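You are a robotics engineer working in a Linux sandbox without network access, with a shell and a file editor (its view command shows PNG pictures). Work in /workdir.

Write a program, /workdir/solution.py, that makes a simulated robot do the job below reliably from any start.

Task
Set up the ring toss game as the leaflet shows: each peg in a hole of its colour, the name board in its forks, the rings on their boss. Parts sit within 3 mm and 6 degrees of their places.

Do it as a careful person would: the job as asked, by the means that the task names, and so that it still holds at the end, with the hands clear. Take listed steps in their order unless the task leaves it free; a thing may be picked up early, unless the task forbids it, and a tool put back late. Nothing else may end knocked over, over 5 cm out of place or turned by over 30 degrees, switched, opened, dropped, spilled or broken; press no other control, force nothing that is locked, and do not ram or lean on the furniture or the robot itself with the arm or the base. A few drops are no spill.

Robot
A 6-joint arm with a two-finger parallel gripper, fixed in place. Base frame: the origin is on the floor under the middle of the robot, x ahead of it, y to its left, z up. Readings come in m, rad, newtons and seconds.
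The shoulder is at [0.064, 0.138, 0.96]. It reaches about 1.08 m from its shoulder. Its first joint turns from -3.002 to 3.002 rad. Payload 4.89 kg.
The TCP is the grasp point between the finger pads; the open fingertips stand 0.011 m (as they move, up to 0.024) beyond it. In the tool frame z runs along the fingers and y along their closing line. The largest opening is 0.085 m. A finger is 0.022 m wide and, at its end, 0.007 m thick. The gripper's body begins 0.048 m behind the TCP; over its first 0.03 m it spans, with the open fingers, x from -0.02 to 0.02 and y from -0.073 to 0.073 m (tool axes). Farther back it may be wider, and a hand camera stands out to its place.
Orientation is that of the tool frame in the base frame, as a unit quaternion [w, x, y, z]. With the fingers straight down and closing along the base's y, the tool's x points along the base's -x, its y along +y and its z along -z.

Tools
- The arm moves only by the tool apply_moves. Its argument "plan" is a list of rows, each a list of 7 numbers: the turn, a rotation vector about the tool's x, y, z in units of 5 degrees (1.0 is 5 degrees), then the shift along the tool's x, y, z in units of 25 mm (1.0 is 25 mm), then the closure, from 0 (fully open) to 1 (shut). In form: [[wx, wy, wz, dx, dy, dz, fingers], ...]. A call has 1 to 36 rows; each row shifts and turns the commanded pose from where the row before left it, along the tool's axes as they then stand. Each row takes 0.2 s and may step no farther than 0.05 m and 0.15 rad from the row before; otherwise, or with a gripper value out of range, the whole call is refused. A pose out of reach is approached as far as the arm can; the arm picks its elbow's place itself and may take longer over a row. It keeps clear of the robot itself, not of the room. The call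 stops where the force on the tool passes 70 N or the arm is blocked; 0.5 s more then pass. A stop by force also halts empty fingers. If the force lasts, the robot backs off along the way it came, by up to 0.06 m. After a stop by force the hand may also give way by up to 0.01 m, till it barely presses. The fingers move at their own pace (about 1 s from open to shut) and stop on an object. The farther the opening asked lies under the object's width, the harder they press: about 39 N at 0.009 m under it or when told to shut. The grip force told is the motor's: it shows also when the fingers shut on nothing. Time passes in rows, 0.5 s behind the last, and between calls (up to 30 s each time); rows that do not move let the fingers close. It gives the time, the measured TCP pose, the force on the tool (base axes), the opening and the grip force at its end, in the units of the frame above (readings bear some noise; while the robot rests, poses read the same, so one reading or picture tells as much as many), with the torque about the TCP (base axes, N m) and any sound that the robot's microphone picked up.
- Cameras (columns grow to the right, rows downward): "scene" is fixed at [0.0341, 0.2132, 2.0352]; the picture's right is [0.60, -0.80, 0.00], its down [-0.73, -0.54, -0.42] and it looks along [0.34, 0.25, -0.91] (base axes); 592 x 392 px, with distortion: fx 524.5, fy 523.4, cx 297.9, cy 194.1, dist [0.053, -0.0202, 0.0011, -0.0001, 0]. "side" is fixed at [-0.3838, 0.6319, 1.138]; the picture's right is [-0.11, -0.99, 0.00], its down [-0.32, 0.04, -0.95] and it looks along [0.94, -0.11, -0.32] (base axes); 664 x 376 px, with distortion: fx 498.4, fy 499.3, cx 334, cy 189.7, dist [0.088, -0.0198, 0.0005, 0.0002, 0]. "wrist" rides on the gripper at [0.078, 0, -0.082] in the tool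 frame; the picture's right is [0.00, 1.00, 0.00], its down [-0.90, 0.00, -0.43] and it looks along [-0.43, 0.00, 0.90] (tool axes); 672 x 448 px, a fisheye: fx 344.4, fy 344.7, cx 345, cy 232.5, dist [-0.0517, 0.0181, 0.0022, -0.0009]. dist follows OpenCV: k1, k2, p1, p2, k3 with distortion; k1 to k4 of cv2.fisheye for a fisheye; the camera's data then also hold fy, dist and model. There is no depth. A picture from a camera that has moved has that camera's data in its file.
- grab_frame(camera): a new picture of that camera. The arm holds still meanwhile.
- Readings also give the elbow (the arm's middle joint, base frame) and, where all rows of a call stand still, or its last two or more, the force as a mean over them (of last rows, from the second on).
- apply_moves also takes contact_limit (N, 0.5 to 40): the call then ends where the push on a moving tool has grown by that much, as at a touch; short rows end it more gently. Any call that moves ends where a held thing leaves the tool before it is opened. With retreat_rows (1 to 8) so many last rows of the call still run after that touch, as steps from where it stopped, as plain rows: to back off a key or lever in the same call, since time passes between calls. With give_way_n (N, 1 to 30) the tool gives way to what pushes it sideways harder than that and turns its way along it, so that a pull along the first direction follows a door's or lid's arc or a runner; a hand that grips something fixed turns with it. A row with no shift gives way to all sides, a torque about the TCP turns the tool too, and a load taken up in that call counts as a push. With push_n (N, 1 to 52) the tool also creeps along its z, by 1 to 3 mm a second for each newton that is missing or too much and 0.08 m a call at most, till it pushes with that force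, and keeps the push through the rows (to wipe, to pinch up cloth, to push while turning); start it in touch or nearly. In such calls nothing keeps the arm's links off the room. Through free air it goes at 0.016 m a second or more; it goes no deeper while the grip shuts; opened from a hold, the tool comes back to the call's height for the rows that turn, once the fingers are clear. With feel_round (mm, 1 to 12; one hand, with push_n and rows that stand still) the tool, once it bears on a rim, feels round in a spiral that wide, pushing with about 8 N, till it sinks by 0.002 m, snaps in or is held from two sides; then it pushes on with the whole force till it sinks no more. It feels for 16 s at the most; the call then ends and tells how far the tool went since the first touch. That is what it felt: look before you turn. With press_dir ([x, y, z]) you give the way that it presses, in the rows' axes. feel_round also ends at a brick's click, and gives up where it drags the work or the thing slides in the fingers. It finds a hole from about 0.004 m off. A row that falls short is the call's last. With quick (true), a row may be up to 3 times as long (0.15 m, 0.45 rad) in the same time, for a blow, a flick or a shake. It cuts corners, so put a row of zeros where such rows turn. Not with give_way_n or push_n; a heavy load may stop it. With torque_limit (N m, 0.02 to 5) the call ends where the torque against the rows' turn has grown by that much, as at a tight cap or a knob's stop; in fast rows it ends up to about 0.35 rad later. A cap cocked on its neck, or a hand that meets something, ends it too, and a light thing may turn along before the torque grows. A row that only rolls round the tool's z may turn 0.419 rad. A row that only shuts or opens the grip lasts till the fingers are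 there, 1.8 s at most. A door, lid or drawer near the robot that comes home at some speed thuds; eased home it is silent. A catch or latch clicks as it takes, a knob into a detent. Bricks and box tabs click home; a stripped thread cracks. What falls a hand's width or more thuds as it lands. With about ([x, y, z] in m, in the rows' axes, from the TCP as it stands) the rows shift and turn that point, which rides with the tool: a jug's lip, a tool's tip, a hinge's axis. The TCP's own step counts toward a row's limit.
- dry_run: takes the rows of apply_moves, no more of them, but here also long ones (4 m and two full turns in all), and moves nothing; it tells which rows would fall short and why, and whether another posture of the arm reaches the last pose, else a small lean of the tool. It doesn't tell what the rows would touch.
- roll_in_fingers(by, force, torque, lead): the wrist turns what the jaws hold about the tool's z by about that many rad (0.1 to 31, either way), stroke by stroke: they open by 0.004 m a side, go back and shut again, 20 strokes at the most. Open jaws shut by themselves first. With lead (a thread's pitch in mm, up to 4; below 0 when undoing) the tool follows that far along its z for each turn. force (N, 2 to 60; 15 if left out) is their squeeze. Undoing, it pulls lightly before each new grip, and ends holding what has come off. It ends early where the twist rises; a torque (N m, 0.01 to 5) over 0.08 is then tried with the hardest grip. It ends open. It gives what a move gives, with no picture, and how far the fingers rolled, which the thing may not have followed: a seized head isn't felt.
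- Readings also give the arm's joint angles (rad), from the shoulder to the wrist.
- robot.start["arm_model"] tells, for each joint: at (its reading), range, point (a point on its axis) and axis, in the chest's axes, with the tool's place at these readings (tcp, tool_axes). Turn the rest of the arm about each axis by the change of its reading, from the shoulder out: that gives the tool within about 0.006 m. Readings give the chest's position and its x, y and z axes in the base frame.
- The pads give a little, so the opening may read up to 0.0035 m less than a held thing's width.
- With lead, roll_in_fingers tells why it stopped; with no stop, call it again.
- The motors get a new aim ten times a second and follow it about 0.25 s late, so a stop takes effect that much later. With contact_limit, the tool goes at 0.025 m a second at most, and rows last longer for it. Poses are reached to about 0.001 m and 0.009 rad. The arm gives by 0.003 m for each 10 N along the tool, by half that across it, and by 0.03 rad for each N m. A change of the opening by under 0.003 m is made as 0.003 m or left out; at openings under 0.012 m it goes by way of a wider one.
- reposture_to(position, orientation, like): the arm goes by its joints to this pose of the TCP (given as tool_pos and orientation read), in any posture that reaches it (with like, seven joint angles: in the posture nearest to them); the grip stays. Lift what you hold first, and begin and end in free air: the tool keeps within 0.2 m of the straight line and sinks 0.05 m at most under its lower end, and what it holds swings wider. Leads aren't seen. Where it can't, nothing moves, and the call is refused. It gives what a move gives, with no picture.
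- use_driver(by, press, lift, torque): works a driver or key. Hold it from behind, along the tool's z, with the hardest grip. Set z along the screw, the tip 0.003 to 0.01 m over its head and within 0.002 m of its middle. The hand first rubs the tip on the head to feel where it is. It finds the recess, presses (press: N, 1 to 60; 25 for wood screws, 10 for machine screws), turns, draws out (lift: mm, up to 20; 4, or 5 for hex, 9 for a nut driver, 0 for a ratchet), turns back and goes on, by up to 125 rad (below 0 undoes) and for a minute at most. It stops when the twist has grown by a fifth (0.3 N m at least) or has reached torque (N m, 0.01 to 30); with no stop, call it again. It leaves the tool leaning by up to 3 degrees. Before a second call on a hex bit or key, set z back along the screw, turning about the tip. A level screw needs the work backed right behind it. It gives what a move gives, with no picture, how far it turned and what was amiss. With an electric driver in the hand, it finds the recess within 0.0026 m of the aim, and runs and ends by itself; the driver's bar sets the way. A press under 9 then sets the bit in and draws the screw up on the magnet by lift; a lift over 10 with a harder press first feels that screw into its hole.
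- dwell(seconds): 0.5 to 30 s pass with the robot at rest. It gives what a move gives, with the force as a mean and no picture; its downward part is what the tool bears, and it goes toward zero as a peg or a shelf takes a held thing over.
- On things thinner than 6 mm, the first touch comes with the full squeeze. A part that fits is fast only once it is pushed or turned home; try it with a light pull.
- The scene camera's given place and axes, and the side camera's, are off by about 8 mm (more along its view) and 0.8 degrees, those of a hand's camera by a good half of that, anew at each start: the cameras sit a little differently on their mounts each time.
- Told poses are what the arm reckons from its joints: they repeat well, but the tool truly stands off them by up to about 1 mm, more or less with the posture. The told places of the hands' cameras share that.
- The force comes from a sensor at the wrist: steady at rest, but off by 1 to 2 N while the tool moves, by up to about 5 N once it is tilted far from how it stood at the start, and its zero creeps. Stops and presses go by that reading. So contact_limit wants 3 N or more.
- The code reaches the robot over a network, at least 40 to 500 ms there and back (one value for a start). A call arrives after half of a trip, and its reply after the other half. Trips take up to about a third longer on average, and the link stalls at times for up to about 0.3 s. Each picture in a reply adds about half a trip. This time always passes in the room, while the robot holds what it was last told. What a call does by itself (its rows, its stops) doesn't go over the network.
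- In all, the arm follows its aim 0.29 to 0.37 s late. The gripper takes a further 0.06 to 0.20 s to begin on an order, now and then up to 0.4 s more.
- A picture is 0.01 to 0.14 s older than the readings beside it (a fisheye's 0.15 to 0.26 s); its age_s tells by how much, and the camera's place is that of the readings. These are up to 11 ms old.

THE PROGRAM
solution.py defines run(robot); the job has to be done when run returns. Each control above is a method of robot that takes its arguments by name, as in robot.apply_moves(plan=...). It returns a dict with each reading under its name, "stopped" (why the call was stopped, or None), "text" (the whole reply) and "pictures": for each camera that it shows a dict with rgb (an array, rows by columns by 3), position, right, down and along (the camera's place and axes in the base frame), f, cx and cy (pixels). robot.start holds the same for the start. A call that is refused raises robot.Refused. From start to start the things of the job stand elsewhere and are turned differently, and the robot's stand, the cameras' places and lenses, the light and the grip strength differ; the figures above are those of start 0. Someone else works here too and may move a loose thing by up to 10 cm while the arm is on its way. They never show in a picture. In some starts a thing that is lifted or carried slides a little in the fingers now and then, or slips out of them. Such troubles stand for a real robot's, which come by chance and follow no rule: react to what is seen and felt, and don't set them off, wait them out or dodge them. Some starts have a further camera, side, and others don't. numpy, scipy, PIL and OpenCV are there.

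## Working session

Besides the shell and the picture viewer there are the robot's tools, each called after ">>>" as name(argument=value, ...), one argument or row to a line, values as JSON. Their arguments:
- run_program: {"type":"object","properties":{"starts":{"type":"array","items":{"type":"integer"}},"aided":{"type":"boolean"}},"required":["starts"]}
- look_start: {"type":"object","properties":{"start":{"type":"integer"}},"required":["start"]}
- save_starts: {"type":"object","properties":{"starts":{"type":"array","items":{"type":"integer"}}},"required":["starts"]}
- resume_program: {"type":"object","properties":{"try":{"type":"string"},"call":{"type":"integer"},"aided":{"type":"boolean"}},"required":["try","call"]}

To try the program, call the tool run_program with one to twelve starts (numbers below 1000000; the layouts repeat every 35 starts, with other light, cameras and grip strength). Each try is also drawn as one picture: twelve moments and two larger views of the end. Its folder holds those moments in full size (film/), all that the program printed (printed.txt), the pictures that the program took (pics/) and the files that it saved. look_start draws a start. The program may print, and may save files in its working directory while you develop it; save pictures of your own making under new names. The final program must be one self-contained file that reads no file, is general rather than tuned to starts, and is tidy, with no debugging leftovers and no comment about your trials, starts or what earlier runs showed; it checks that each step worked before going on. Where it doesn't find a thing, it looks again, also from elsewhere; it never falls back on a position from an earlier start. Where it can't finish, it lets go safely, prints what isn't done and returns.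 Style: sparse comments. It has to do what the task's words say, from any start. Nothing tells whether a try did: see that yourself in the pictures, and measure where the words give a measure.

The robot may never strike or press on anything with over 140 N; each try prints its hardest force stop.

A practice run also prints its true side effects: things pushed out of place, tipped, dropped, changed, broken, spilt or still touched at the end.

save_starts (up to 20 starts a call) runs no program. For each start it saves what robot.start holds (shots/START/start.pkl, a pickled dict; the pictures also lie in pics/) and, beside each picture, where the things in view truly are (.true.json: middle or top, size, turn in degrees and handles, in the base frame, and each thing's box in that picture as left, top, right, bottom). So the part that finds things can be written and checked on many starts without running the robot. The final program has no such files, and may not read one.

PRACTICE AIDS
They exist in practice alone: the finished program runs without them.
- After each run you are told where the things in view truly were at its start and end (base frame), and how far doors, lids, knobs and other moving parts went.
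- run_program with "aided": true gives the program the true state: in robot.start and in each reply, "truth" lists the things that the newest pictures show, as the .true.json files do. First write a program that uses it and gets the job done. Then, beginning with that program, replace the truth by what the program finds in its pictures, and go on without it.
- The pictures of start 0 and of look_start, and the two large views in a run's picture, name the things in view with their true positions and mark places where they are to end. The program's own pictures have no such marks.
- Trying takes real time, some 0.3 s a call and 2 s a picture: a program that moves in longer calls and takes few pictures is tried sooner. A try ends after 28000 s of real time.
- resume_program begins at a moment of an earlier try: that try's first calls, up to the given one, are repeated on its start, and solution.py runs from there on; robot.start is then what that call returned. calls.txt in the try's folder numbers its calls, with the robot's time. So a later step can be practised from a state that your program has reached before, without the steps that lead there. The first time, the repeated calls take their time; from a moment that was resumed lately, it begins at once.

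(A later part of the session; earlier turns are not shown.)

```bash
cd /workdir && cat src/b3_fit.py src/b4_find.py
```

```text
# ---------------------------------------------------------------- fitting outlines

def outline(view, shape, T, spacing):
    """Points on the shape's outline (own frame), their outward normals in the picture, and their colours."""
    hulls, shape = [], aspect(shape, T, view.eye)
    for _, vertices in shape.pieces:
        pixels = view.project(carry(T, vertices))
        order = cv2.convexHull(pixels.astype(np.float32), returnPoints=False)[:, 0]
        hulls.append((vertices[order], pixels[order]))
    points, normals, colours = [], [], []
    for (colour, _), (vertices, pixels) in zip(shape.pieces, hulls):
        run = np.r_[0, np.cumsum(np.linalg.norm(np.roll(pixels, -1, 0) - pixels, axis=1))]
        at = np.arange(spacing / 2, run[-1], spacing)
        i = np.searchsorted(run, at) - 1
        along = np.roll(vertices, -1, 0)[i] - vertices[i]
        p = vertices[i] + along * ((at - run[i]) / (run[i + 1] - run[i]))[:, None]
        uv = view.project(carry(T, p))
        tangent = unit(view.project(carry(T, p + 1e-4 * unit(along))) - uv)
        n = np.c_[tangent[:, 1], -tangent[:, 0]]
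        keep = np.ones(len(p), bool)
        for _, other in hulls:
            if other is not pixels and shape is not BOARD:
                side = unit(np.roll(other, -1, 0) - other)
                offset = (uv + 2 * n)[:, None] - other
                keep &= (offset[..., 0] * side[:, 1] - offset[..., 1] * side[:, 0]).max(1) > 0
        points.append(p[keep])
        normals.append(n[keep])
        colours += [colour] * keep.sum()
    return np.vstack(points), np.vstack(normals), np.array(colours)


def edge_strength(view, colour, line):
    """Along each line of half-pixel steps, how strongly the colour ends there."""
    level = view.sample(view.map("contrast", colour), line)
    paint = view.sample(view.map("paint", colour), line)
    drop = level[:, 4:-6] - level[:, 6:-4]
    within, beyond = np.maximum(paint[:, :-10], paint[:, 2:-8]), np.minimum(paint[:, 10:], paint[:, 8:-2])
    return drop, drop * (within > 0.4) * ((beyond < 0.6) | (colour not in VIVID)) * (drop > 3)


class Edges:
    """The colour edges that one view shows near a shape's outline."""

    def __init__(self, view, shape, T, reach, others=(), spacing=3.0):
        self.view = view
        points, normals, colours = outline(view, shape, T, spacing)
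        seen = view.sees(carry(T, points), others, None if shape is BOARD else shape.colour)
        points, normals, colours = points[seen], normals[seen], colours[seen]
        pixels = view.project(carry(T, points))
        steps = np.arange(-reach - 3, reach + 3.1, 0.5)
        offsets = np.full(len(points), np.nan)
        for colour in set(colours):
            rows = np.flatnonzero(colours == colour)
            drop, strength = edge_strength(view, colour, pixels[rows, None] + steps[:, None] * normals[rows, None])
            peak = (drop[:, 1:-1] >= drop[:, :-2]) & (drop[:, 1:-1] > drop[:, 2:])
            rating = strength[:, 1:-1] * peak / (1 + (steps[6:-6] / reach) ** 2)
            best, row = rating.argmax(1), np.arange(len(rows))
            a, b, c = (drop[row, best + i] for i in range(3))
            fine = 0.25 * (a - c) / np.minimum(a - 2 * b + c, -1e-6)
            offsets[rows] = np.where(rating[row, best] > 0, steps[6 + best] + fine, np.nan)
        found = np.isfinite(offsets)
        self.expected = len(points)
        self.points, self.normals, self.offsets = points[found], normals[found], offsets[found]
        self.pixels = pixels[found] + self.offsets[:, None] * self.normals

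    def misses(self, T):
        return ((self.view.project(carry(T, self.points)) - self.pixels) * self.normals).sum(1)


FREE = (0, 1, 2, 3, 4, 5)
UPRIGHT = (0, 1, 2, 5)
SLIDING = (0, 1, 5)


def nudge(T, pivot, motion):
    """T shifted and turned about a point of its own, along the base axes."""
    centre = carry(T, pivot)
    return shift(*centre + motion[:3]) @ turn(*motion[3:]) @ shift(*-centre) @ T


def solve(residuals, count, scale, damping, rounds=6):
    """Robust damped Gauss-Newton from zero."""
    x = np.zeros(count)
    for _ in range(rounds):
        r = residuals(x)
        J = np.stack([(residuals(x + 1e-5 * e) - r) / 1e-5 for e in np.eye(count)], 1)
        w = 1 / (1 + (r / scale) ** 2)
        x -= np.linalg.solve((J.T * w) @ J + np.diag(damping), (J.T * w) @ r + damping * x)
    return x


def fit(views, shape, T, free=FREE, others=(), reaches=(6, 3, 2), stiffness=1.0):
    """Moves the shape till its outline lies on the edges that the views show."""
    pivot = np.vstack([v for _, v in shape.pieces]).mean(0)
    basis = np.eye(6)[:, list(free)]
    damping = stiffness * np.array([1e5, 1e5, 1e5, 1e2, 1e2, 1e2])[list(free)]
    for reach in reaches:
        found = [e for e in (Edges(v, shape, T, reach, others) for v in views) if len(e.points) > 3]
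        if not found:
            break

        def residuals(x):
            moved = nudge(T, pivot, basis @ x)
            return np.concatenate([e.misses(moved) for e in found])

        T = nudge(T, pivot, basis @ solve(residuals, len(free), reach / 3, damping, 3))
    return T


def agreement(views, shape, T, others=(), tolerance=1.2):
    """For each view, how many outline points it should show and how well edges back them."""
    found = [Edges(v, shape, T, max(3, 1.5 * tolerance - 1), others) for v in views]
    backed = [np.exp(-0.5 * (e.offsets / tolerance) ** 2).sum() for e in found]
    return np.array([e.expected for e in found]), np.array(backed)


def quality(views, shape, T, others=(), tolerance=1.2):
    expected, backed = agreement(views, shape, T, others, tolerance)
    return backed.sum() / (expected.sum() + 10)


# ---------------------------------------------------------------- finding the board

def search_board(view, heights, around, span):
    """The board's pose that best matches the coloured discs, and about how many of them it matches."""
    cell = 5 * MM
    axis = np.arange(-span, span, cell)
    r = np.hypot(*np.mgrid[-7:8, -7:8]) * cell / MM
    disc, halo = (r > 8) & (r < 19), (r > 26) & (r < 34)
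    kernel = (disc / disc.sum() - halo / halo.sum()).astype(np.float32)
    best = (0.0, None)
    for z in heights:
        grid = np.stack(np.meshgrid(around[0] + axis, around[1] + axis, [z + BOARD_TOP]), -1)[:, :, 0]
        pixels = view.project(grid)
        maps = {c: np.pad(np.maximum(cv2.filter2D(view.sample(view.map("paint", c), pixels), -1, kernel), 0), 32)
                for c in PEGS}
        if sum(m.max() for m in maps.values()) * 3 < best[0]:
            continue
        for yaw in np.radians(np.arange(0, 360, 3)):
            cells = np.rint(carry(turn(z=yaw), [(x, y, 0) for _, x, y in HOLES]) * MM / cell).astype(int) + 32
            total = sum(maps[c][v:v + len(axis), u:u + len(axis)] for (c, _, _), (u, v, _) in zip(HOLES, cells))
            v, u = np.unravel_index(total.argmax(), total.shape)
            if total[v, u] > best[0]:
                best = (total[v, u], shift(*grid[v, u, :2], z) @ turn(z=yaw))
    return best


def calibrate(sightings, board):
    """The wrist camera's error of place and the board's pose, from the discs' edges in several views."""
    def unpack(x):
        return shift(*x[:3]) @ turn(*x[3:6]), nudge(board, np.zeros(3), np.r_[x[6:9], 0, 0, x[9]])

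    def residuals(x):
        mount, T = unpack(x)
        for edges in sightings:
            edges.view.remount(mount)
        return np.concatenate([edges.misses(T) + x[10] for edges in sightings])

    x = solve(residuals, 11, 3.0, np.r_[[1e4] * 3, [1e4] * 3, [1.0] * 5], 10)
    return (*unpack(x), np.percentile(np.abs(residuals(x)), 85))


def paper_tint(views, leaflet):
    """The gain for the green channel that takes the cast out of the leaflet's white paper."""
    points = carry(leaflet, np.vstack([LEAFLET.solids[0].border(inset * MM) for inset in range(10, 91, 20)]))
    rgb = np.vstack([view.sample(view.rgb, view.project(points[view.sees(points)])) for view in views])
    paper = rgb[(rgb.max(1) < 250) & (rgb.min(1) > 0.75 * rgb.max(1))]
    return np.clip(np.median(paper @ (0.5, 0, 0.5) / paper[:, 1]), 0.9, 1.05) if len(paper) > 20 else 1.0


# ---------------------------------------------------------------- finding the rack, tray, leaflet and name board

def border_contrast(views, face, colour, poses):
    """From 0 to 1 for each pose, how well the face's border parts this colour from what lies round it."""
    inside, outside = (np.einsum("nij,pj->npi", poses[:, :3, :3], np.vstack([face.border(d * MM) for d in insets]))
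                       + poses[:, None, :3, 3] for insets in ((3, 9), (-6, -16)))
    total, count = np.zeros(len(poses)), np.full(len(poses), 0.5 * inside.shape[1] * len(views))
    for view in views:
        a, b = view.project(inside), view.project(outside)
        seen = view.sees(inside.reshape(-1, 3)).reshape(a.shape[:2]) & view.inside(b)
        seen &= view.sample(view.map("painted"), b) < 0.5
        step = view.sample(view.map("contrast", colour), a) - view.sample(view.map("contrast", colour), b)
        total += (seen * np.clip(step / 15, 0, 1) * view.sample(view.map("paint", colour), a)).sum(1)
        count += seen.sum(1)
    return total / count


def hunt(views, face, colour, guess, spread, count=2000):
    """The pose with the best border contrast, within a spread of shifts and turns along the face's axes."""
    random, spread, middle = np.random.default_rng(0), np.array(spread, float), guess @ face.centre

    def moved(motions):
        steps = np.tile(np.eye(4), (len(motions), 1, 1))
        steps[:, :3, :3], steps[:, :3, 3] = Rotation.from_rotvec(motions[:, 3:]).as_matrix(), motions[:, :3]
        return middle @ steps @ invert(face.centre)

    motions = random.uniform(-1, 1, (count, 6)) * spread
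    for scale in (0.2, 0.1, 0.06, 0.035, 0.02, 0.01):
        best = motions[np.argsort(-border_contrast(views, face, colour, moved(motions)))[:25]]
        motions = np.vstack([best, np.repeat(best, 12, 0) + random.normal(size=(300, 6)) * spread * scale])
    return moved(best)[0]


def print_share(views, T, others):
    """How much of the name board's face shows the red of its lettering, in the view that shows most."""
    shares = [0.0]
    for view in views:
        side = np.sign(carry(invert(T), view.eye)[1])
        points = carry(T, np.array(list(itertools.product(range(-60, 61, 3), [4 * side], range(15, 54, 3)))) * MM)
        seen = view.sees(points, others)
        if seen.sum() > 100 and side * unit(view.eye - points.mean(0)) @ T[:3, 1] > 0.15:
            rgb = view.sample(view.rgb, view.project(points[seen]))
            shares.append(np.mean(rgb @ (1, -2, 1) > 0.07 * rgb.sum(1) + 5))
    return max(shares)


def sign_contrast(views, T):
    return border_contrast(views, aspect(SIGN, T, T[:3, 3] + UP).face, "white", T[None])[0]


def best_sign(views, guess, table, others):
    """The name board's pose near the guess, whether it stands, hangs askew or has toppled."""
    level = shift(*carry(guess, (0, 0, 0.03))[:2], table) @ turn(z=heading(guess))
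    side, top = SIGN_SIDES[0].face, SIGN.core[0]
    standing = hunt(views, SIGN.face, "white", lift(level, 0.03), (0.1, 0.06, 0.035, 0, 0.4, 0.2), 8000)
    lying = hunt(views, side, "white", lift(level, 0.02) @ invert(side.centre), (0.1, 0.07, 0.02, 0.8, 0.2, 0.4), 8000)
    ways = []
    for T in (guess, standing, lying, lying @ side.centre @ turn(z=np.pi) @ invert(side.centre)):
        T = fit(views, SIGN, T, FREE, others, (8, 5, 3, 2))
        if abs(T[2, 2]) > 0.7:
            T = T @ turn(z=np.pi * (T[:3, 0] @ guess[:3, 0] < 0))
            pitch = -np.arcsin(T[2, 0]) * (abs(T[2, 0]) > 0.04)
            T = shift(*carry(T, top)) @ turn(z=heading(T)) @ turn(y=pitch) @ shift(*-top)
            T = fit(views, SIGN, T, UPRIGHT, others, (3, 2))
        ways.append(T)
    return max(ways, key=lambda T: quality(views, SIGN, T, others) + sign_contrast(views, T))


# ---------------------------------------------------------------- finding pegs, forks and rings

def solidity(views, shape, points, others):
    """From 0 to 1, how well each point fits the inside of such a part in all views."""
    yes, count = np.zeros(len(points)), np.full(len(points), 0.7)
    for view in views:
        pixels = view.project(points)
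        radius = shape.girth * view.focal[0] / np.linalg.norm(points - view.eye, axis=1)
        depth = np.minimum(view.sample(view.map("depth", shape.colour), pixels) / (0.8 * radius), 1)
        covered = (depth == 0) & (view.sample(view.map("painted"), pixels) > 0.5)
        tells = view.sees(points, others, shape.colour) & ~covered
        yes += tells * depth
        count += tells * np.where(depth > 0, 1, 2)
    return yes / count


def seeds(views, shape, spot, others):
    """Points round a spot on the table that may lie inside a part of this shape."""
    points = [np.zeros((0, 3))]
    heights = spot[2] + np.arange(shape.girth, 0.1, 3 * MM)
    for view in views:
        depth = view.map("depth", shape.colour)
        v, u = np.nonzero((depth > 2) & (depth >= cv2.dilate(depth, np.ones((3, 3))) - 0.6))
        if len(u):
            rays = view.rays(np.c_[u, v][::len(u) // 1200 + 1])
            rays = rays[rays[:, 2] < -0.35]
            points.append((view.eye + rays * ((heights[:, None] - view.eye[2]) / rays[:, 2])[..., None]).reshape(-1, 3))
    points = np.vstack(points)
    points = points[np.linalg.norm((points - spot)[:, :2], axis=1) < 0.2]
    points = points[np.unique(np.rint(points / (3 * MM)), axis=0, return_index=True)[1]]
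    rating = solidity(views, shape, points, others)
    order = np.argsort(-rating)[:2000]
    return points[order[rating[order] > 0.4]]


def attitudes(shape):
    around = np.radians(np.arange(0, 360, 15))
    if shape is RING:
        return [turn(z=a) @ turn(x=x, y=y) for a in around for x, y in ((0, 0), (0.35, 0), (-0.35, 0), (0, 0.35))]
    return [np.eye(4)] + [turn(z=a) @ turn(y=np.radians(t)) for t in (20, 40, 55, 72, 90) for a in around]


def guesses(views, shape, spot, others):
    """Rough poses of parts that the views show and the others don't explain, the likeliest first."""
    points, turns = seeds(views, shape, spot, others), attitudes(shape)
    if not len(points):
        return
    cores = points[:, None, None] + [carry(R, shape.core - shape.core[0]) for R in turns]
    keys = np.rint(cores.reshape(-1, 3) / (2 * MM)).astype(np.int64) @ (1, 1 << 20, 1 << 40)
    cells, index = np.unique(keys, return_index=True, return_inverse=True)[1:]
    values = solidity(views, shape, cores.reshape(-1, 3)[cells], others)[index].reshape(cores.shape[:3])
    rating = (2 * values.mean(2) + values.min(2)) / 3 * (cores[..., 2].min(2) > spot[2] + 2 * MM)
    rating[:, 0] *= 1.08
    while rating.max() > 0.25:
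        i, j = np.unravel_index(rating.argmax(), rating.shape)
        T = shift(*points[i]) @ turns[j] @ shift(*-shape.core[0])
        yield T
        rating[(shape.solids[0].at(T).gap(cores.reshape(-1, 3)).reshape(values.shape) < 3 * MM).all(2)] = 0


def tenon_evidence(views, shape, T, others):
    """How clearly the views show both sides of a tenon of bare wood where this pose has it."""
    total, count = 0.25, 1.0
    axis = carry(T, [(0, 0, z * MM) for z in (2, 4, 6, 8)])
    for view in views:
        if view.sees(axis, others + shape.at(T)[:1]).all():
            side = unit(np.cross(T[:3, 2], axis[1] - view.eye))
            pixels = view.project(axis[:, None] + np.array([-8, -7, -3, -2, 2, 3, 7, 8])[:, None] * MM * side)
            grey = np.log(view.sample(view.rgb, pixels).mean((0, 2)) + 10)
            out_a, in_a, in_b, out_b = grey.reshape(4, 2).mean(1)
            bare = 1 - view.sample(view.map("paint", shape.colour), pixels[:, 2:6]).mean()
            total += bare ** 2 * np.clip(min(abs(in_a - out_a), abs(in_b - out_b)) / 0.15, 0, 1)
            count += 1
    return total / count


def slot_evidence(views, T, others):
    """How much the fork's slot differs from both prongs beside it."""
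    total, count = 0.0, 1.0
    for view, side in itertools.product(views, (1, -1)):
        points = carry(T, np.array(list(itertools.product([10 * side], (0, -8, 8), (56, 61, 66)))) * MM)
        facing = side * unit(view.eye - points[1]) @ T[:3, 0]
        if facing > 0.2 and view.sees(points, others).all():
            slot, *prongs = np.log(view.sample(view.rgb, view.project(points)).reshape(3, 3, 3).mean(1) + 10)
            total += facing * np.clip(np.abs(prongs - slot).max(1).min() / 0.3, 0, 1)
            count += facing
    return total / count


def merit(views, shape, T, others):
    value = quality(views, shape, T, others, 0.6)
    if not shape.length:
        return value
    tenon = tenon_evidence(views, shape, T, others) if lean(T) > 0.5 else 0.5
    if shape is FORK:
        return value + 0.4 * tenon + 0.3 * slot_evidence(views, T, others)
    return value + 0.2 * tenon + 0.1 * T[2, 2]


def flipped(shape, T):
    return T @ shift(z=TENON + shape.length) @ turn(x=np.pi)


def squared(shape, T):
    """The pose set on end or lying level where it nearly is; a round part's y-axis is made level."""
    pivot, axis = shape.core.mean(0) * (0, 0, 1), T[:3, 2]
    if abs(axis[2]) > np.cos(0.09):
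        return shift(*carry(T, pivot)) @ turn(z=heading(T)) @ turn(x=np.pi * (axis[2] < 0)) @ shift(*-pivot)
    flat = abs(axis[2]) < 0.12
    axis = unit(axis * (1, 1, not flat))
    y = unit(np.cross(UP, axis))
    out = frame(carry(T, pivot), np.c_[np.cross(y, axis), y, axis]) @ shift(*-pivot)
    if shape is FORK:
        roll = heading(invert(out) @ T)
        out = out @ turn(z=roll - wrap(roll, np.pi / 2) * (flat or abs(wrap(roll, np.pi / 2)) < 0.15))
    return out


def refine(views, shape, T, others):
    for reaches in ((6, 3), (3,)):
        T = squared(shape, fit(views, shape, T, FREE, others, reaches))
    return fit(views, shape, T, UPRIGHT, others, (2,))


def best_variant(views, shape, T, others):
    """Tries the ways round that look alike from afar."""
    ways = [T]
    if shape is FORK or shape.length and lean(T) > 0.5:
        ways.append(flipped(shape, T))
    if shape.length and 0.09 < lean(T) < 0.8:
        ways.append(shift(*carry(T, shape.core[0]) - shape.core[0]))
    if shape is FORK:
        count = 4 if abs(T[2, 2]) > 0.7 else 2
        ways = [way @ turn(z=i * np.pi / count) for way in ways for i in range(count)]
    ways = [refine(views, shape, way, others) for way in ways]
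    return max(ways, key=lambda way: merit(views, shape, way, others))


def across_disc(views, shape, centre, others):
    """The pose of a peg that lies across a disc of its own colour, going by the paint round the disc, or None."""
    cells = np.array(list(itertools.product(range(-60, 61), range(-60, 61), [0]))) * MM
    points = cells + centre + shape.girth * UP
    votes = np.zeros(len(points))
    for view in views:
        painted = view.sample(view.map("patch", shape.colour), view.project(points))
        votes += view.sees(points, others, shape.colour) * (2 * painted - 1) / len(views)
    ways = []
    for yaw in np.arange(24) * np.pi / 24:
        T = turn(z=yaw) @ turn(y=np.pi / 2) @ shift(*-shape.core[0])
        footprint = (shape.solids[0].at(T).gap(cells) < -MM).reshape(121, 121)
        area = cv2.filter2D(votes.reshape(121, 121), -1, footprint * 1.0, borderType=cv2.BORDER_CONSTANT).ravel()
        area *= np.linalg.norm(cells, axis=1) < 25 * MM
        if area.max() > 8:
            T = shift(*points[area.argmax()]) @ T
            ways += [fit(views, shape, way, SLIDING, others, (4, 3, 2)) for way in (T, flipped(shape, T))]
    best = max(ways, key=lambda way: merit(views, shape, way, others), default=None)
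    return best if ways and quality(views, shape, best, others) > 0.4 else None


def painted_share(views, points, colour, others):
    """How many looks at the points show this colour, and how many show no paint at all."""
    yes = no = 0.0
    for view in views:
        pixels = view.project(points[view.sees(points, others, colour)])
        values = view.sample(view.map("patch", colour), pixels)
        yes, no = yes + values.sum(), no + ((1 - values) * (view.sample(view.map("painted"), pixels) < 0.5)).sum()
    return yes, no


def backed_by(views, shape, T, others):
    expected, backed = agreement(views, shape, T, others)
    yes, no = painted_share(views, carry(T, aspect(shape, T, T[:3, 3] + UP).core), shape.colour, others)
    showing = (backed > np.maximum(0.35 * expected, 8)).sum()
    return backed.sum() > 0.5 * expected.sum() and showing >= min(2, len(views)) and yes >= 1.5 * no


def silhouette(view, pieces):
    mask = np.zeros(view.rgb.shape[:2], np.uint8)
    for vertices in pieces:
        cv2.fillConvexPoly(mask, cv2.convexHull(np.rint(view.project(vertices)).astype(np.int32)), 1)
    return mask


def in_hand(view, shape, tool, held, others):
    """The part's pose in the tool frame, after it may have slid down or swung between the pads."""
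    alike = [s.corners() for s in others if s.colour == shape.colour and view.sees(s.centre[None, :3, 3])[0]]
    patch, lit = view.map("patch", shape.colour), ramp(view.map("hsv")[..., 2], 0.15, 0.3)
    votes = (patch * (1 - silhouette(view, alike)) - (1 - patch) * lit) * (shape is not SIGN)
    view = view.seen_from(tool)
    aside = shift(y=np.clip((fit([view], shape, held, (1,), (), (5, 3)) - held)[1, 3], -MM, MM))

    def measure(T):
        mask = silhouette(view, [carry(aside @ T, vertices) for _, vertices in shape.pieces])
        (expected,), (backed,) = agreement([view], shape, aside @ T, (), 1.5)
        return np.array([(mask * votes).sum(), backed - 0.35 * expected]), np.array([mask.sum(), expected])

    def rate(T):
        return (measure(T)[0] / scale).sum()

    scale = measure(held)[1] + 1
    down = unit(-tool[2, :3] * (1, 0, 1) + (0, 0, 0.01))
    slid = max((shift(*down * s * MM) @ held for s in np.arange(-6, 44, 1.5)), key=rate)
    if rate(slid) < rate(held) + 0.17:
        slid = held
    pivot = shift(z=finger_reach(2 * shape.girth) - 12 * MM)
    swings = (pivot @ turn(y=a) @ invert(pivot) @ T for T in (slid, held) for a in np.arange(-0.9, 0.92, 0.04))
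    swung = max(swings, key=rate)
    outlined = quality([view], shape, aside @ swung, (), 1.5) > 0.17
    return swung if outlined and rate(swung) > rate(slid) + 0.25 else slid
```

```bash
cd /workdir && cat src/b5_world.py src/c_arm.py
```

```text
# ---------------------------------------------------------------- what is where

class Thing:
    def __init__(self, shape, pose):
        self.shape, self.pose = shape, pose

    @property
    def middle(self):
        return carry(self.pose, self.shape.solids[0].centre[:3, 3])


class World:
    def __init__(self, board):
        self.fixtures = {BOARD: board, LEAFLET: board @ BEHIND_BOARD}
        self.located = set()
        self.parts = []
        self.last_seen = board[:3, 3]

    @property
    def board(self):
        return self.fixtures[BOARD]

    @property
    def table(self):
        return self.board[2, 3]

    def solids(self, *skip):
        things = [part for part in self.parts if part not in skip]
        things += [Thing(shape, pose) for shape, pose in self.fixtures.items() if shape not in skip]
        return [TABLE.at(self.board)] + [solid for thing in things for solid in thing.shape.at(thing.pose)]

    def sits_at(self, part, place):
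        error = invert(self.board @ place) @ part.pose
        turned = part.shape in (FORK, SIGN) and abs(wrap(heading(error), np.pi)) > 0.12
        return np.hypot(*error[:2, 3]) < 5 * MM and abs(error[2, 3]) < 3.5 * MM and lean(error) < 0.1 and not turned

    def placed(self, part):
        return any(self.sits_at(part, place) for place in part.shape.places)

    def of(self, shape):
        return [part for part in self.parts if part.shape is shape]

    def missing(self):
        return sum(len(shape.places) for shape in STEPS) - len(self.parts)

    def on_board(self, part):
        return (np.abs(carry(invert(self.board), part.middle))[:2] < BOARD.solids[0].half[:2]).all()

    def vacancies(self, shape):
        return [self.board @ place for place in shape.places
                if not any(self.sits_at(part, place) for part in self.of(shape))]

    def due(self, shape):
        """The vacant places that can be filled now."""
        if shape is SIGN and self.vacancies(FORK):
            return []
        return self.vacancies(shape)[:1 if shape is RING else None]

    def blockers(self, shape, T, room=2 * MM):
        """The loose parts that are in the way of a part of this shape at this pose."""
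        skin, loose = carry(T, shape.skin), [part for part in self.parts if not self.placed(part)]
        return [part for part in loose if gaps(skin, part.shape.at(part.pose)).min() < room]

    def settled(self, shape, T, others):
        """The pose raised or lowered a little onto what is under it; None where it floats or sinks in."""
        skin = carry(T, shape.skin)
        body = skin[shape.skin[:, 2] > TENON - MM] if shape.length else skin
        if 0.01 < abs(T[2, 2]) < np.cos(0.1):
            return T if gaps(body, others).min() > -4 * MM and gaps(skin, others).min() < 4 * MM else None
        for points in (body, skin) if lean(T) < 0.1 else (skin,):
            down = np.tile(-UP, (len(points), 1))
            drops = np.min([solid.entry(points + 6 * MM * UP, down) for solid in others], 0) - 6 * MM
            drop = drops[drops > -5 * MM].min(initial=1)
            if abs(drop) < 5 * MM and np.mean(drops < -5 * MM) < 0.2:
                return lift(T, -drop)
        return None

    def move_board(self, pose):
        motion = pose @ invert(self.board)
        for part in [part for part in self.parts if self.placed(part)]:
            part.pose = motion @ part.pose
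        self.fixtures[BOARD] = pose

    def track_board(self, views, closely):
        """Follows the board; tells whether it had been moved."""
        others = self.solids(BOARD) + BOARD.at(self.board)[1:3]
        expected, backed = agreement(views, BOARD, self.board, others, 2.5)
        moved, T = backed.sum() < 0.3 * expected.sum(), self.board
        if expected.sum() < 100 or not (moved or closely):
            return False
        if moved:
            score, T = max((search_board(v, [self.table], T[:2, 3], 0.35) for v in views), key=lambda found: found[0])
            if score < 1.5:
                return False
            T, others = fit(views, BOARD, T, SLIDING, (), (12, 6), 0.01), ()
        T = fit(views, BOARD, T, SLIDING, others, (4, 2), 30)
        if quality(views, BOARD, T, others) < 0.4:
            return False
        self.move_board(T)
        return moved

    def track_fixture(self, shape, views, spot):
        others, face = self.solids(shape)[1:], shape.solids[0]

        def rating(T):
            expected, backed = agreement(views, shape, T, others, 2.5)
            yes, no = painted_share(views, carry(T, face.border(7 * MM)), shape.colour, others)
            return min((backed.sum() + 20) / (expected.sum() + 50), (yes + 2) / (yes + no + 4)), expected.sum()

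        guess = self.fixtures.get(shape, shift(*spot[:2], self.table) @ turn(z=heading(self.board)))
        views = [v for v in views if face.at(guess).gap(v.eye[None])[0] < 0.4]
        if not views or face.at(guess).gap(spot[None])[0] > 0.2:
            return
        before, evidence = rating(guess) if shape in self.located else (0, np.inf)
        if before > 0.45 or evidence < 200:
            return
        T = hunt(views, face, shape.colour, guess, (0.13, 0.13, 0, 0, 0, 0.35))
        T = fit(views, shape, T, SLIDING, others, (8, 4, 2))
        after, evidence = rating(T)
        if after > max(0.5, before + 0.15) and evidence > 200:
            self.fixtures[shape] = T
            self.located.add(shape)

    def fitted(self, views, shape, guess, others):
        """The pose near the guess that the views back, or None."""
        views = views_of(views, carry(guess, shape.core[0]))
        if len(views) < 2:
            return None
        if shape is SIGN:
            T = best_sign(views, guess, self.table, others)
            expected = distance(T, guess) < 0.06 and lean(T) < 0.8
            least = 0.36 if print_share(views, T, others) > 0.12 else 0.42 if expected else np.inf
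            return T if sign_contrast(views, T) > least and backed_by(views, SIGN, T, others) else None
        T = best_variant(views, shape, guess, others)
        return self.settled(shape, T, others) if backed_by(views, shape, T, others) else None

    def find(self, views, shape, spot):
        others, found = self.solids(), []
        if shape is SIGN:
            rough = [self.fixtures[base] @ place for base, place in ((BOARD, SIGN.places[0]), (TRAY, CLIPS))
                     if base in self.fixtures] + [shift(*spot) @ turn(z=heading(self.board))]
        else:
            rough = itertools.islice(guesses(views, shape, np.r_[spot[:2], self.table], others), 6)
            rough = itertools.chain(rough, self.due(RING) if shape is RING else ())
        for guess in rough:
            T = self.fitted(views, shape, guess, others)
            if T is not None:
                found.append((sign_contrast(views, T) if shape is SIGN else quality(views, shape, T, others), T))
                if found[-1][0] > 0.75:
                    break
        if found:
            return max(found, key=lambda entry: entry[0])[1]
        for hole in self.vacancies(shape) if shape in PEGS.values() else ():
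            centre = hole[:3, 3] + TENON * UP
            near = views_of(views, centre)
            if len(near) > 1 and (T := across_disc(near, shape, centre, others)) is not None:
                return T
        return None

    def refit(self, views, part):
        others = self.solids(part)
        expected, backed = (values.sum() for values in agreement(views, part.shape, part.pose, others))
        before = backed / (expected + 10)
        # A fork that stands on its prongs has much the same outline as one in its hole.
        bare_fork = part.shape is FORK and not any(map(self.placed, self.of(SIGN)))
        if self.placed(part) and before > 0.55 and not bare_fork:
            return
        T = self.fitted(views, part.shape, part.pose, others)
        if T is None:
            peg_in_sight = part.shape in PEGS.values() and len(views_of(views, part.middle)) > 1 and expected > 20
            if expected > 200 and before < 0.2 or peg_in_sight and self.placed(part) and before < 0.1:
                self.forget(part)
        elif not self.placed(part) or bare_fork and T[2, 2] < 0:
            part.pose = T
        elif quality(views, part.shape, T, others) > before + 0.25:
            part.pose = T

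    def forget(self, part):
        self.parts.remove(part)
        self.last_seen = part.middle

    def update(self, views, spot, radius):
        """Brings what lies round the spot in line with the views."""
        self.track_board(views, np.linalg.norm((spot - self.board[:3, 3])[:2]) < 0.12)
        for shape in (RACK, TRAY, LEAFLET):
            self.track_fixture(shape, views, spot)
        for part in list(self.parts):
            near, core = views_of(views, part.middle), aspect(part.shape, part.pose, part.middle + UP).core
            yes, no = painted_share(near, carry(part.pose, core), part.shape.colour, self.solids(part))
            if no > yes and no >= 3 and len(near) > 1:
                self.forget(part)
        for shape in STEPS:
            while len(self.of(shape)) < len(shape.places) and (T := self.find(views, shape, spot)) is not None:
                self.parts.append(Thing(shape, T))
        for part in list(self.parts):
            if np.linalg.norm((part.middle - spot)[:2]) < radius:
                self.refit(views, part)


def views_of(views, point):
    return [v for v in views if np.linalg.norm(v.eye - point) < 0.45 and v.sees(point[None])[0]]


# ---------------------------------------------------------------- arm

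class Trouble(Exception):
    pass


def sideways(tools):
    """Whether one finger is under the other. The wrist is then flipped, as it would else hang under the hand."""
    return np.abs(tools[..., 2, 1]) > 0.98


class Kinematics:
    def __init__(self, start):
        model = start["arm_model"]
        self.joints = [i for i, axis in enumerate(model["axis"]) if np.any(axis)]
        chest = frame(start["chest position"], np.array(start["chest axes"]).T)
        self.rest = np.array(model["at"])[self.joints]
        self.range = np.array(model["range"])[self.joints]
        self.points = carry(chest, np.array(model["point"])[self.joints])
        self.axes = unit(np.array(model["axis"])[self.joints] @ chest[:3, :3].T)
        self.tool = chest @ frame(model["tcp"], np.array(model["tool_axes"]).T)

    def forward(self, q):
        T, points, axes = np.eye(4), [], []
        for point, axis, angle in zip(self.points, self.axes, q - self.rest):
            points.append(carry(T, point))
            axes.append(T[:3, :3] @ axis)
            T = T @ shift(*point) @ turn(*axis * angle) @ shift(*-point)
        return T @ self.tool, np.array(points), np.array(axes)

    def solve(self, goal, slack=0.0):
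        """Joint angles for a tool pose, or None."""
        q, flip = self.rest.copy(), -1 if sideways(goal) else 1
        q[3:5] -= (flip < 0) * np.array([0.5, 2 * q[4]])
        here, there = self.tool[:2, 3] - self.points[0, :2], goal[:2, 3] - self.points[0, :2]
        q[0] += np.angle(complex(*there) / complex(*here))
        T = self.forward(q)[0]
        M = T[:3, :3].T @ goal[:3, :3]
        q[5] += np.arctan2(M[1, 0] - M[0, 1], M[0, 0] + M[1, 1])
        for _ in range(25):
            T, points, axes = self.forward(q)
            error = np.r_[goal[:3, 3] - T[:3, 3], rotvec(goal @ invert(T))]
            if np.linalg.norm(error) < 2e-4:
                q[5] = wrap(q[5])
                margin = np.minimum(q - self.range[:, 0], self.range[:, 1] - q) + slack
                fine = margin.min() > 0.16 and margin[2] > 0.3 and flip * np.sin(q[4]) + slack > 0.35
                return q if fine else None
            J = np.vstack([np.cross(axes, T[:3, 3] - points).T, axes.T])
            step = np.linalg.solve(J.T @ J + 1e-4 * np.eye(6), J.T @ error)
            q += step * min(1.0, 0.5 / np.abs(step).max())
        return None

    def spheres(self, q):
        """Centres of the spheres that cover the forearm and the wrist."""
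        T, p, axes = self.forward(q)
        hub = carry(T, [0, 0, -0.242])
        knee = hub + axes[4] * ((p[3] - hub) @ axes[4])
        t = np.linspace(0, 1, 5)[:, None]
        links = [(p[2], p[3]), (p[3], knee), (knee, hub), (hub, p[5])]
        return np.vstack([a + t * (b - a) for a, b in links])


class Arm:
    FULL_OPENING = 0.0855

    def __init__(self, robot):
        self.robot = robot
        self.reading = robot.start
        self.model = Kinematics(robot.start)
        self.closure = float(np.clip(1 - self.width / self.FULL_OPENING, 0, 1))
        self.aim = self.pose
        self.settled = 1

    @property
    def pose(self):
        w, x, y, z = self.reading["orientation"]
        return frame(self.reading["tool_pos"], Rotation.from_quat([x, y, z, w]).as_matrix())

    @property
    def width(self):
        return self.reading["gripper_width"]

    @property
    def load(self):
        return -self.reading.get("mean force", self.reading["wrist_force"])[2]

    def send(self, rows, **options):
        self.reading = self.robot.apply_moves(plan=[[float(v) for v in row] for row in rows], **options)
        return self.reading["stopped"]

    def resync(self):
        self.aim, self.settled = self.pose, 1

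    def follow(self, path, step=0.04, **options):
        """Goes through the poses in straight lines; tells why it was stopped, if it was."""
        rows, T = [], self.aim
        for goal in path:
            for pose in between(T, goal, step, min(0.13, 6 * step)):
                move, T = invert(T) @ pose, pose
                rows.append([*np.degrees(rotvec(move)) / 5, *move[:3, 3] / 0.025, self.closure])
        rows += [[0] * 6 + [self.closure]] * 2
        for first in range(0, len(rows), 36):
            stopped = self.send(rows[first:first + 36], **options)
            if stopped:
                self.resync()
                return stopped
        # Rows count from the commanded pose, which is never told; it is the mean of where the tool ends up.
        error = invert(T) @ self.pose
        if distance(T, self.pose) > 2.5 * MM or np.linalg.norm(rotvec(error)) > 0.025:
            self.resync()
        else:
            self.settled += 1
            gain = max(1 / self.settled, 0.15)
            self.aim = T @ shift(*gain * error[:3, 3]) @ turn(*gain * rotvec(error))
        return None

    def swing(self, start, goal, bow=0.0):
        """Close poses on a line, bowed towards the robot, that turn the hand the way its joints allow."""
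        a, b = self.model.solve(start, slack=0.2), self.model.solve(goal, slack=0.2)
        if a is None:
            a = np.array(self.reading["joint angles"])[self.model.joints]
        if b is None:
            return []
        count = int(max(np.linalg.norm(b[3:] - a[3:]) / 0.13, (distance(start, goal) + 2 * bow) / 0.025)) + 1
        path = [start]
        for t in np.arange(1, count) / count:
            point = start[:3, 3] + t * (goal[:3, 3] - start[:3, 3])
            point += bow * np.sin(np.pi * t) * unit((self.model.points[0] - point) * (1, 1, 0))
            path.append(frame(point, self.model.forward(a + t * (b - a))[0][:3, :3]))
        return path + [goal]

    def reposture(self, goal):
        """Goes to the pose by its joints, in short steps, none of which ends with the wrist straight."""
        like = np.array(self.reading["joint angles"], float)
        steps = np.linspace(like[self.model.joints], self.model.solve(goal, slack=0.2), 11)[1:]
        for q in steps[np.abs(steps[:, 4]) > 0.12]:
            like[self.model.joints], T = q, self.model.forward(q)[0]
            orientation = np.roll(Rotation.from_matrix(T[:3, :3]).as_quat(), 1)
            self.reading = self.robot.reposture_to(position=T[:3, 3].tolist(), orientation=orientation.tolist(),
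                                                   like=like.tolist())
            self.resync()

    def grip(self, opening):
        closure = float(np.clip(1 - opening / self.FULL_OPENING, 0, 1))
        if abs(closure - self.closure) > 0.01:
            self.closure = closure
            self.send([[0] * 6 + [closure]])

    def pressing(self, force):
        return {"push_n": force, "press_dir": (-self.pose[2, :3]).tolist()}

    def feel_round(self):
        self.send([[0] * 6 + [self.closure]] * 3, feel_round=6, **self.pressing(9))
        self.resync()
```

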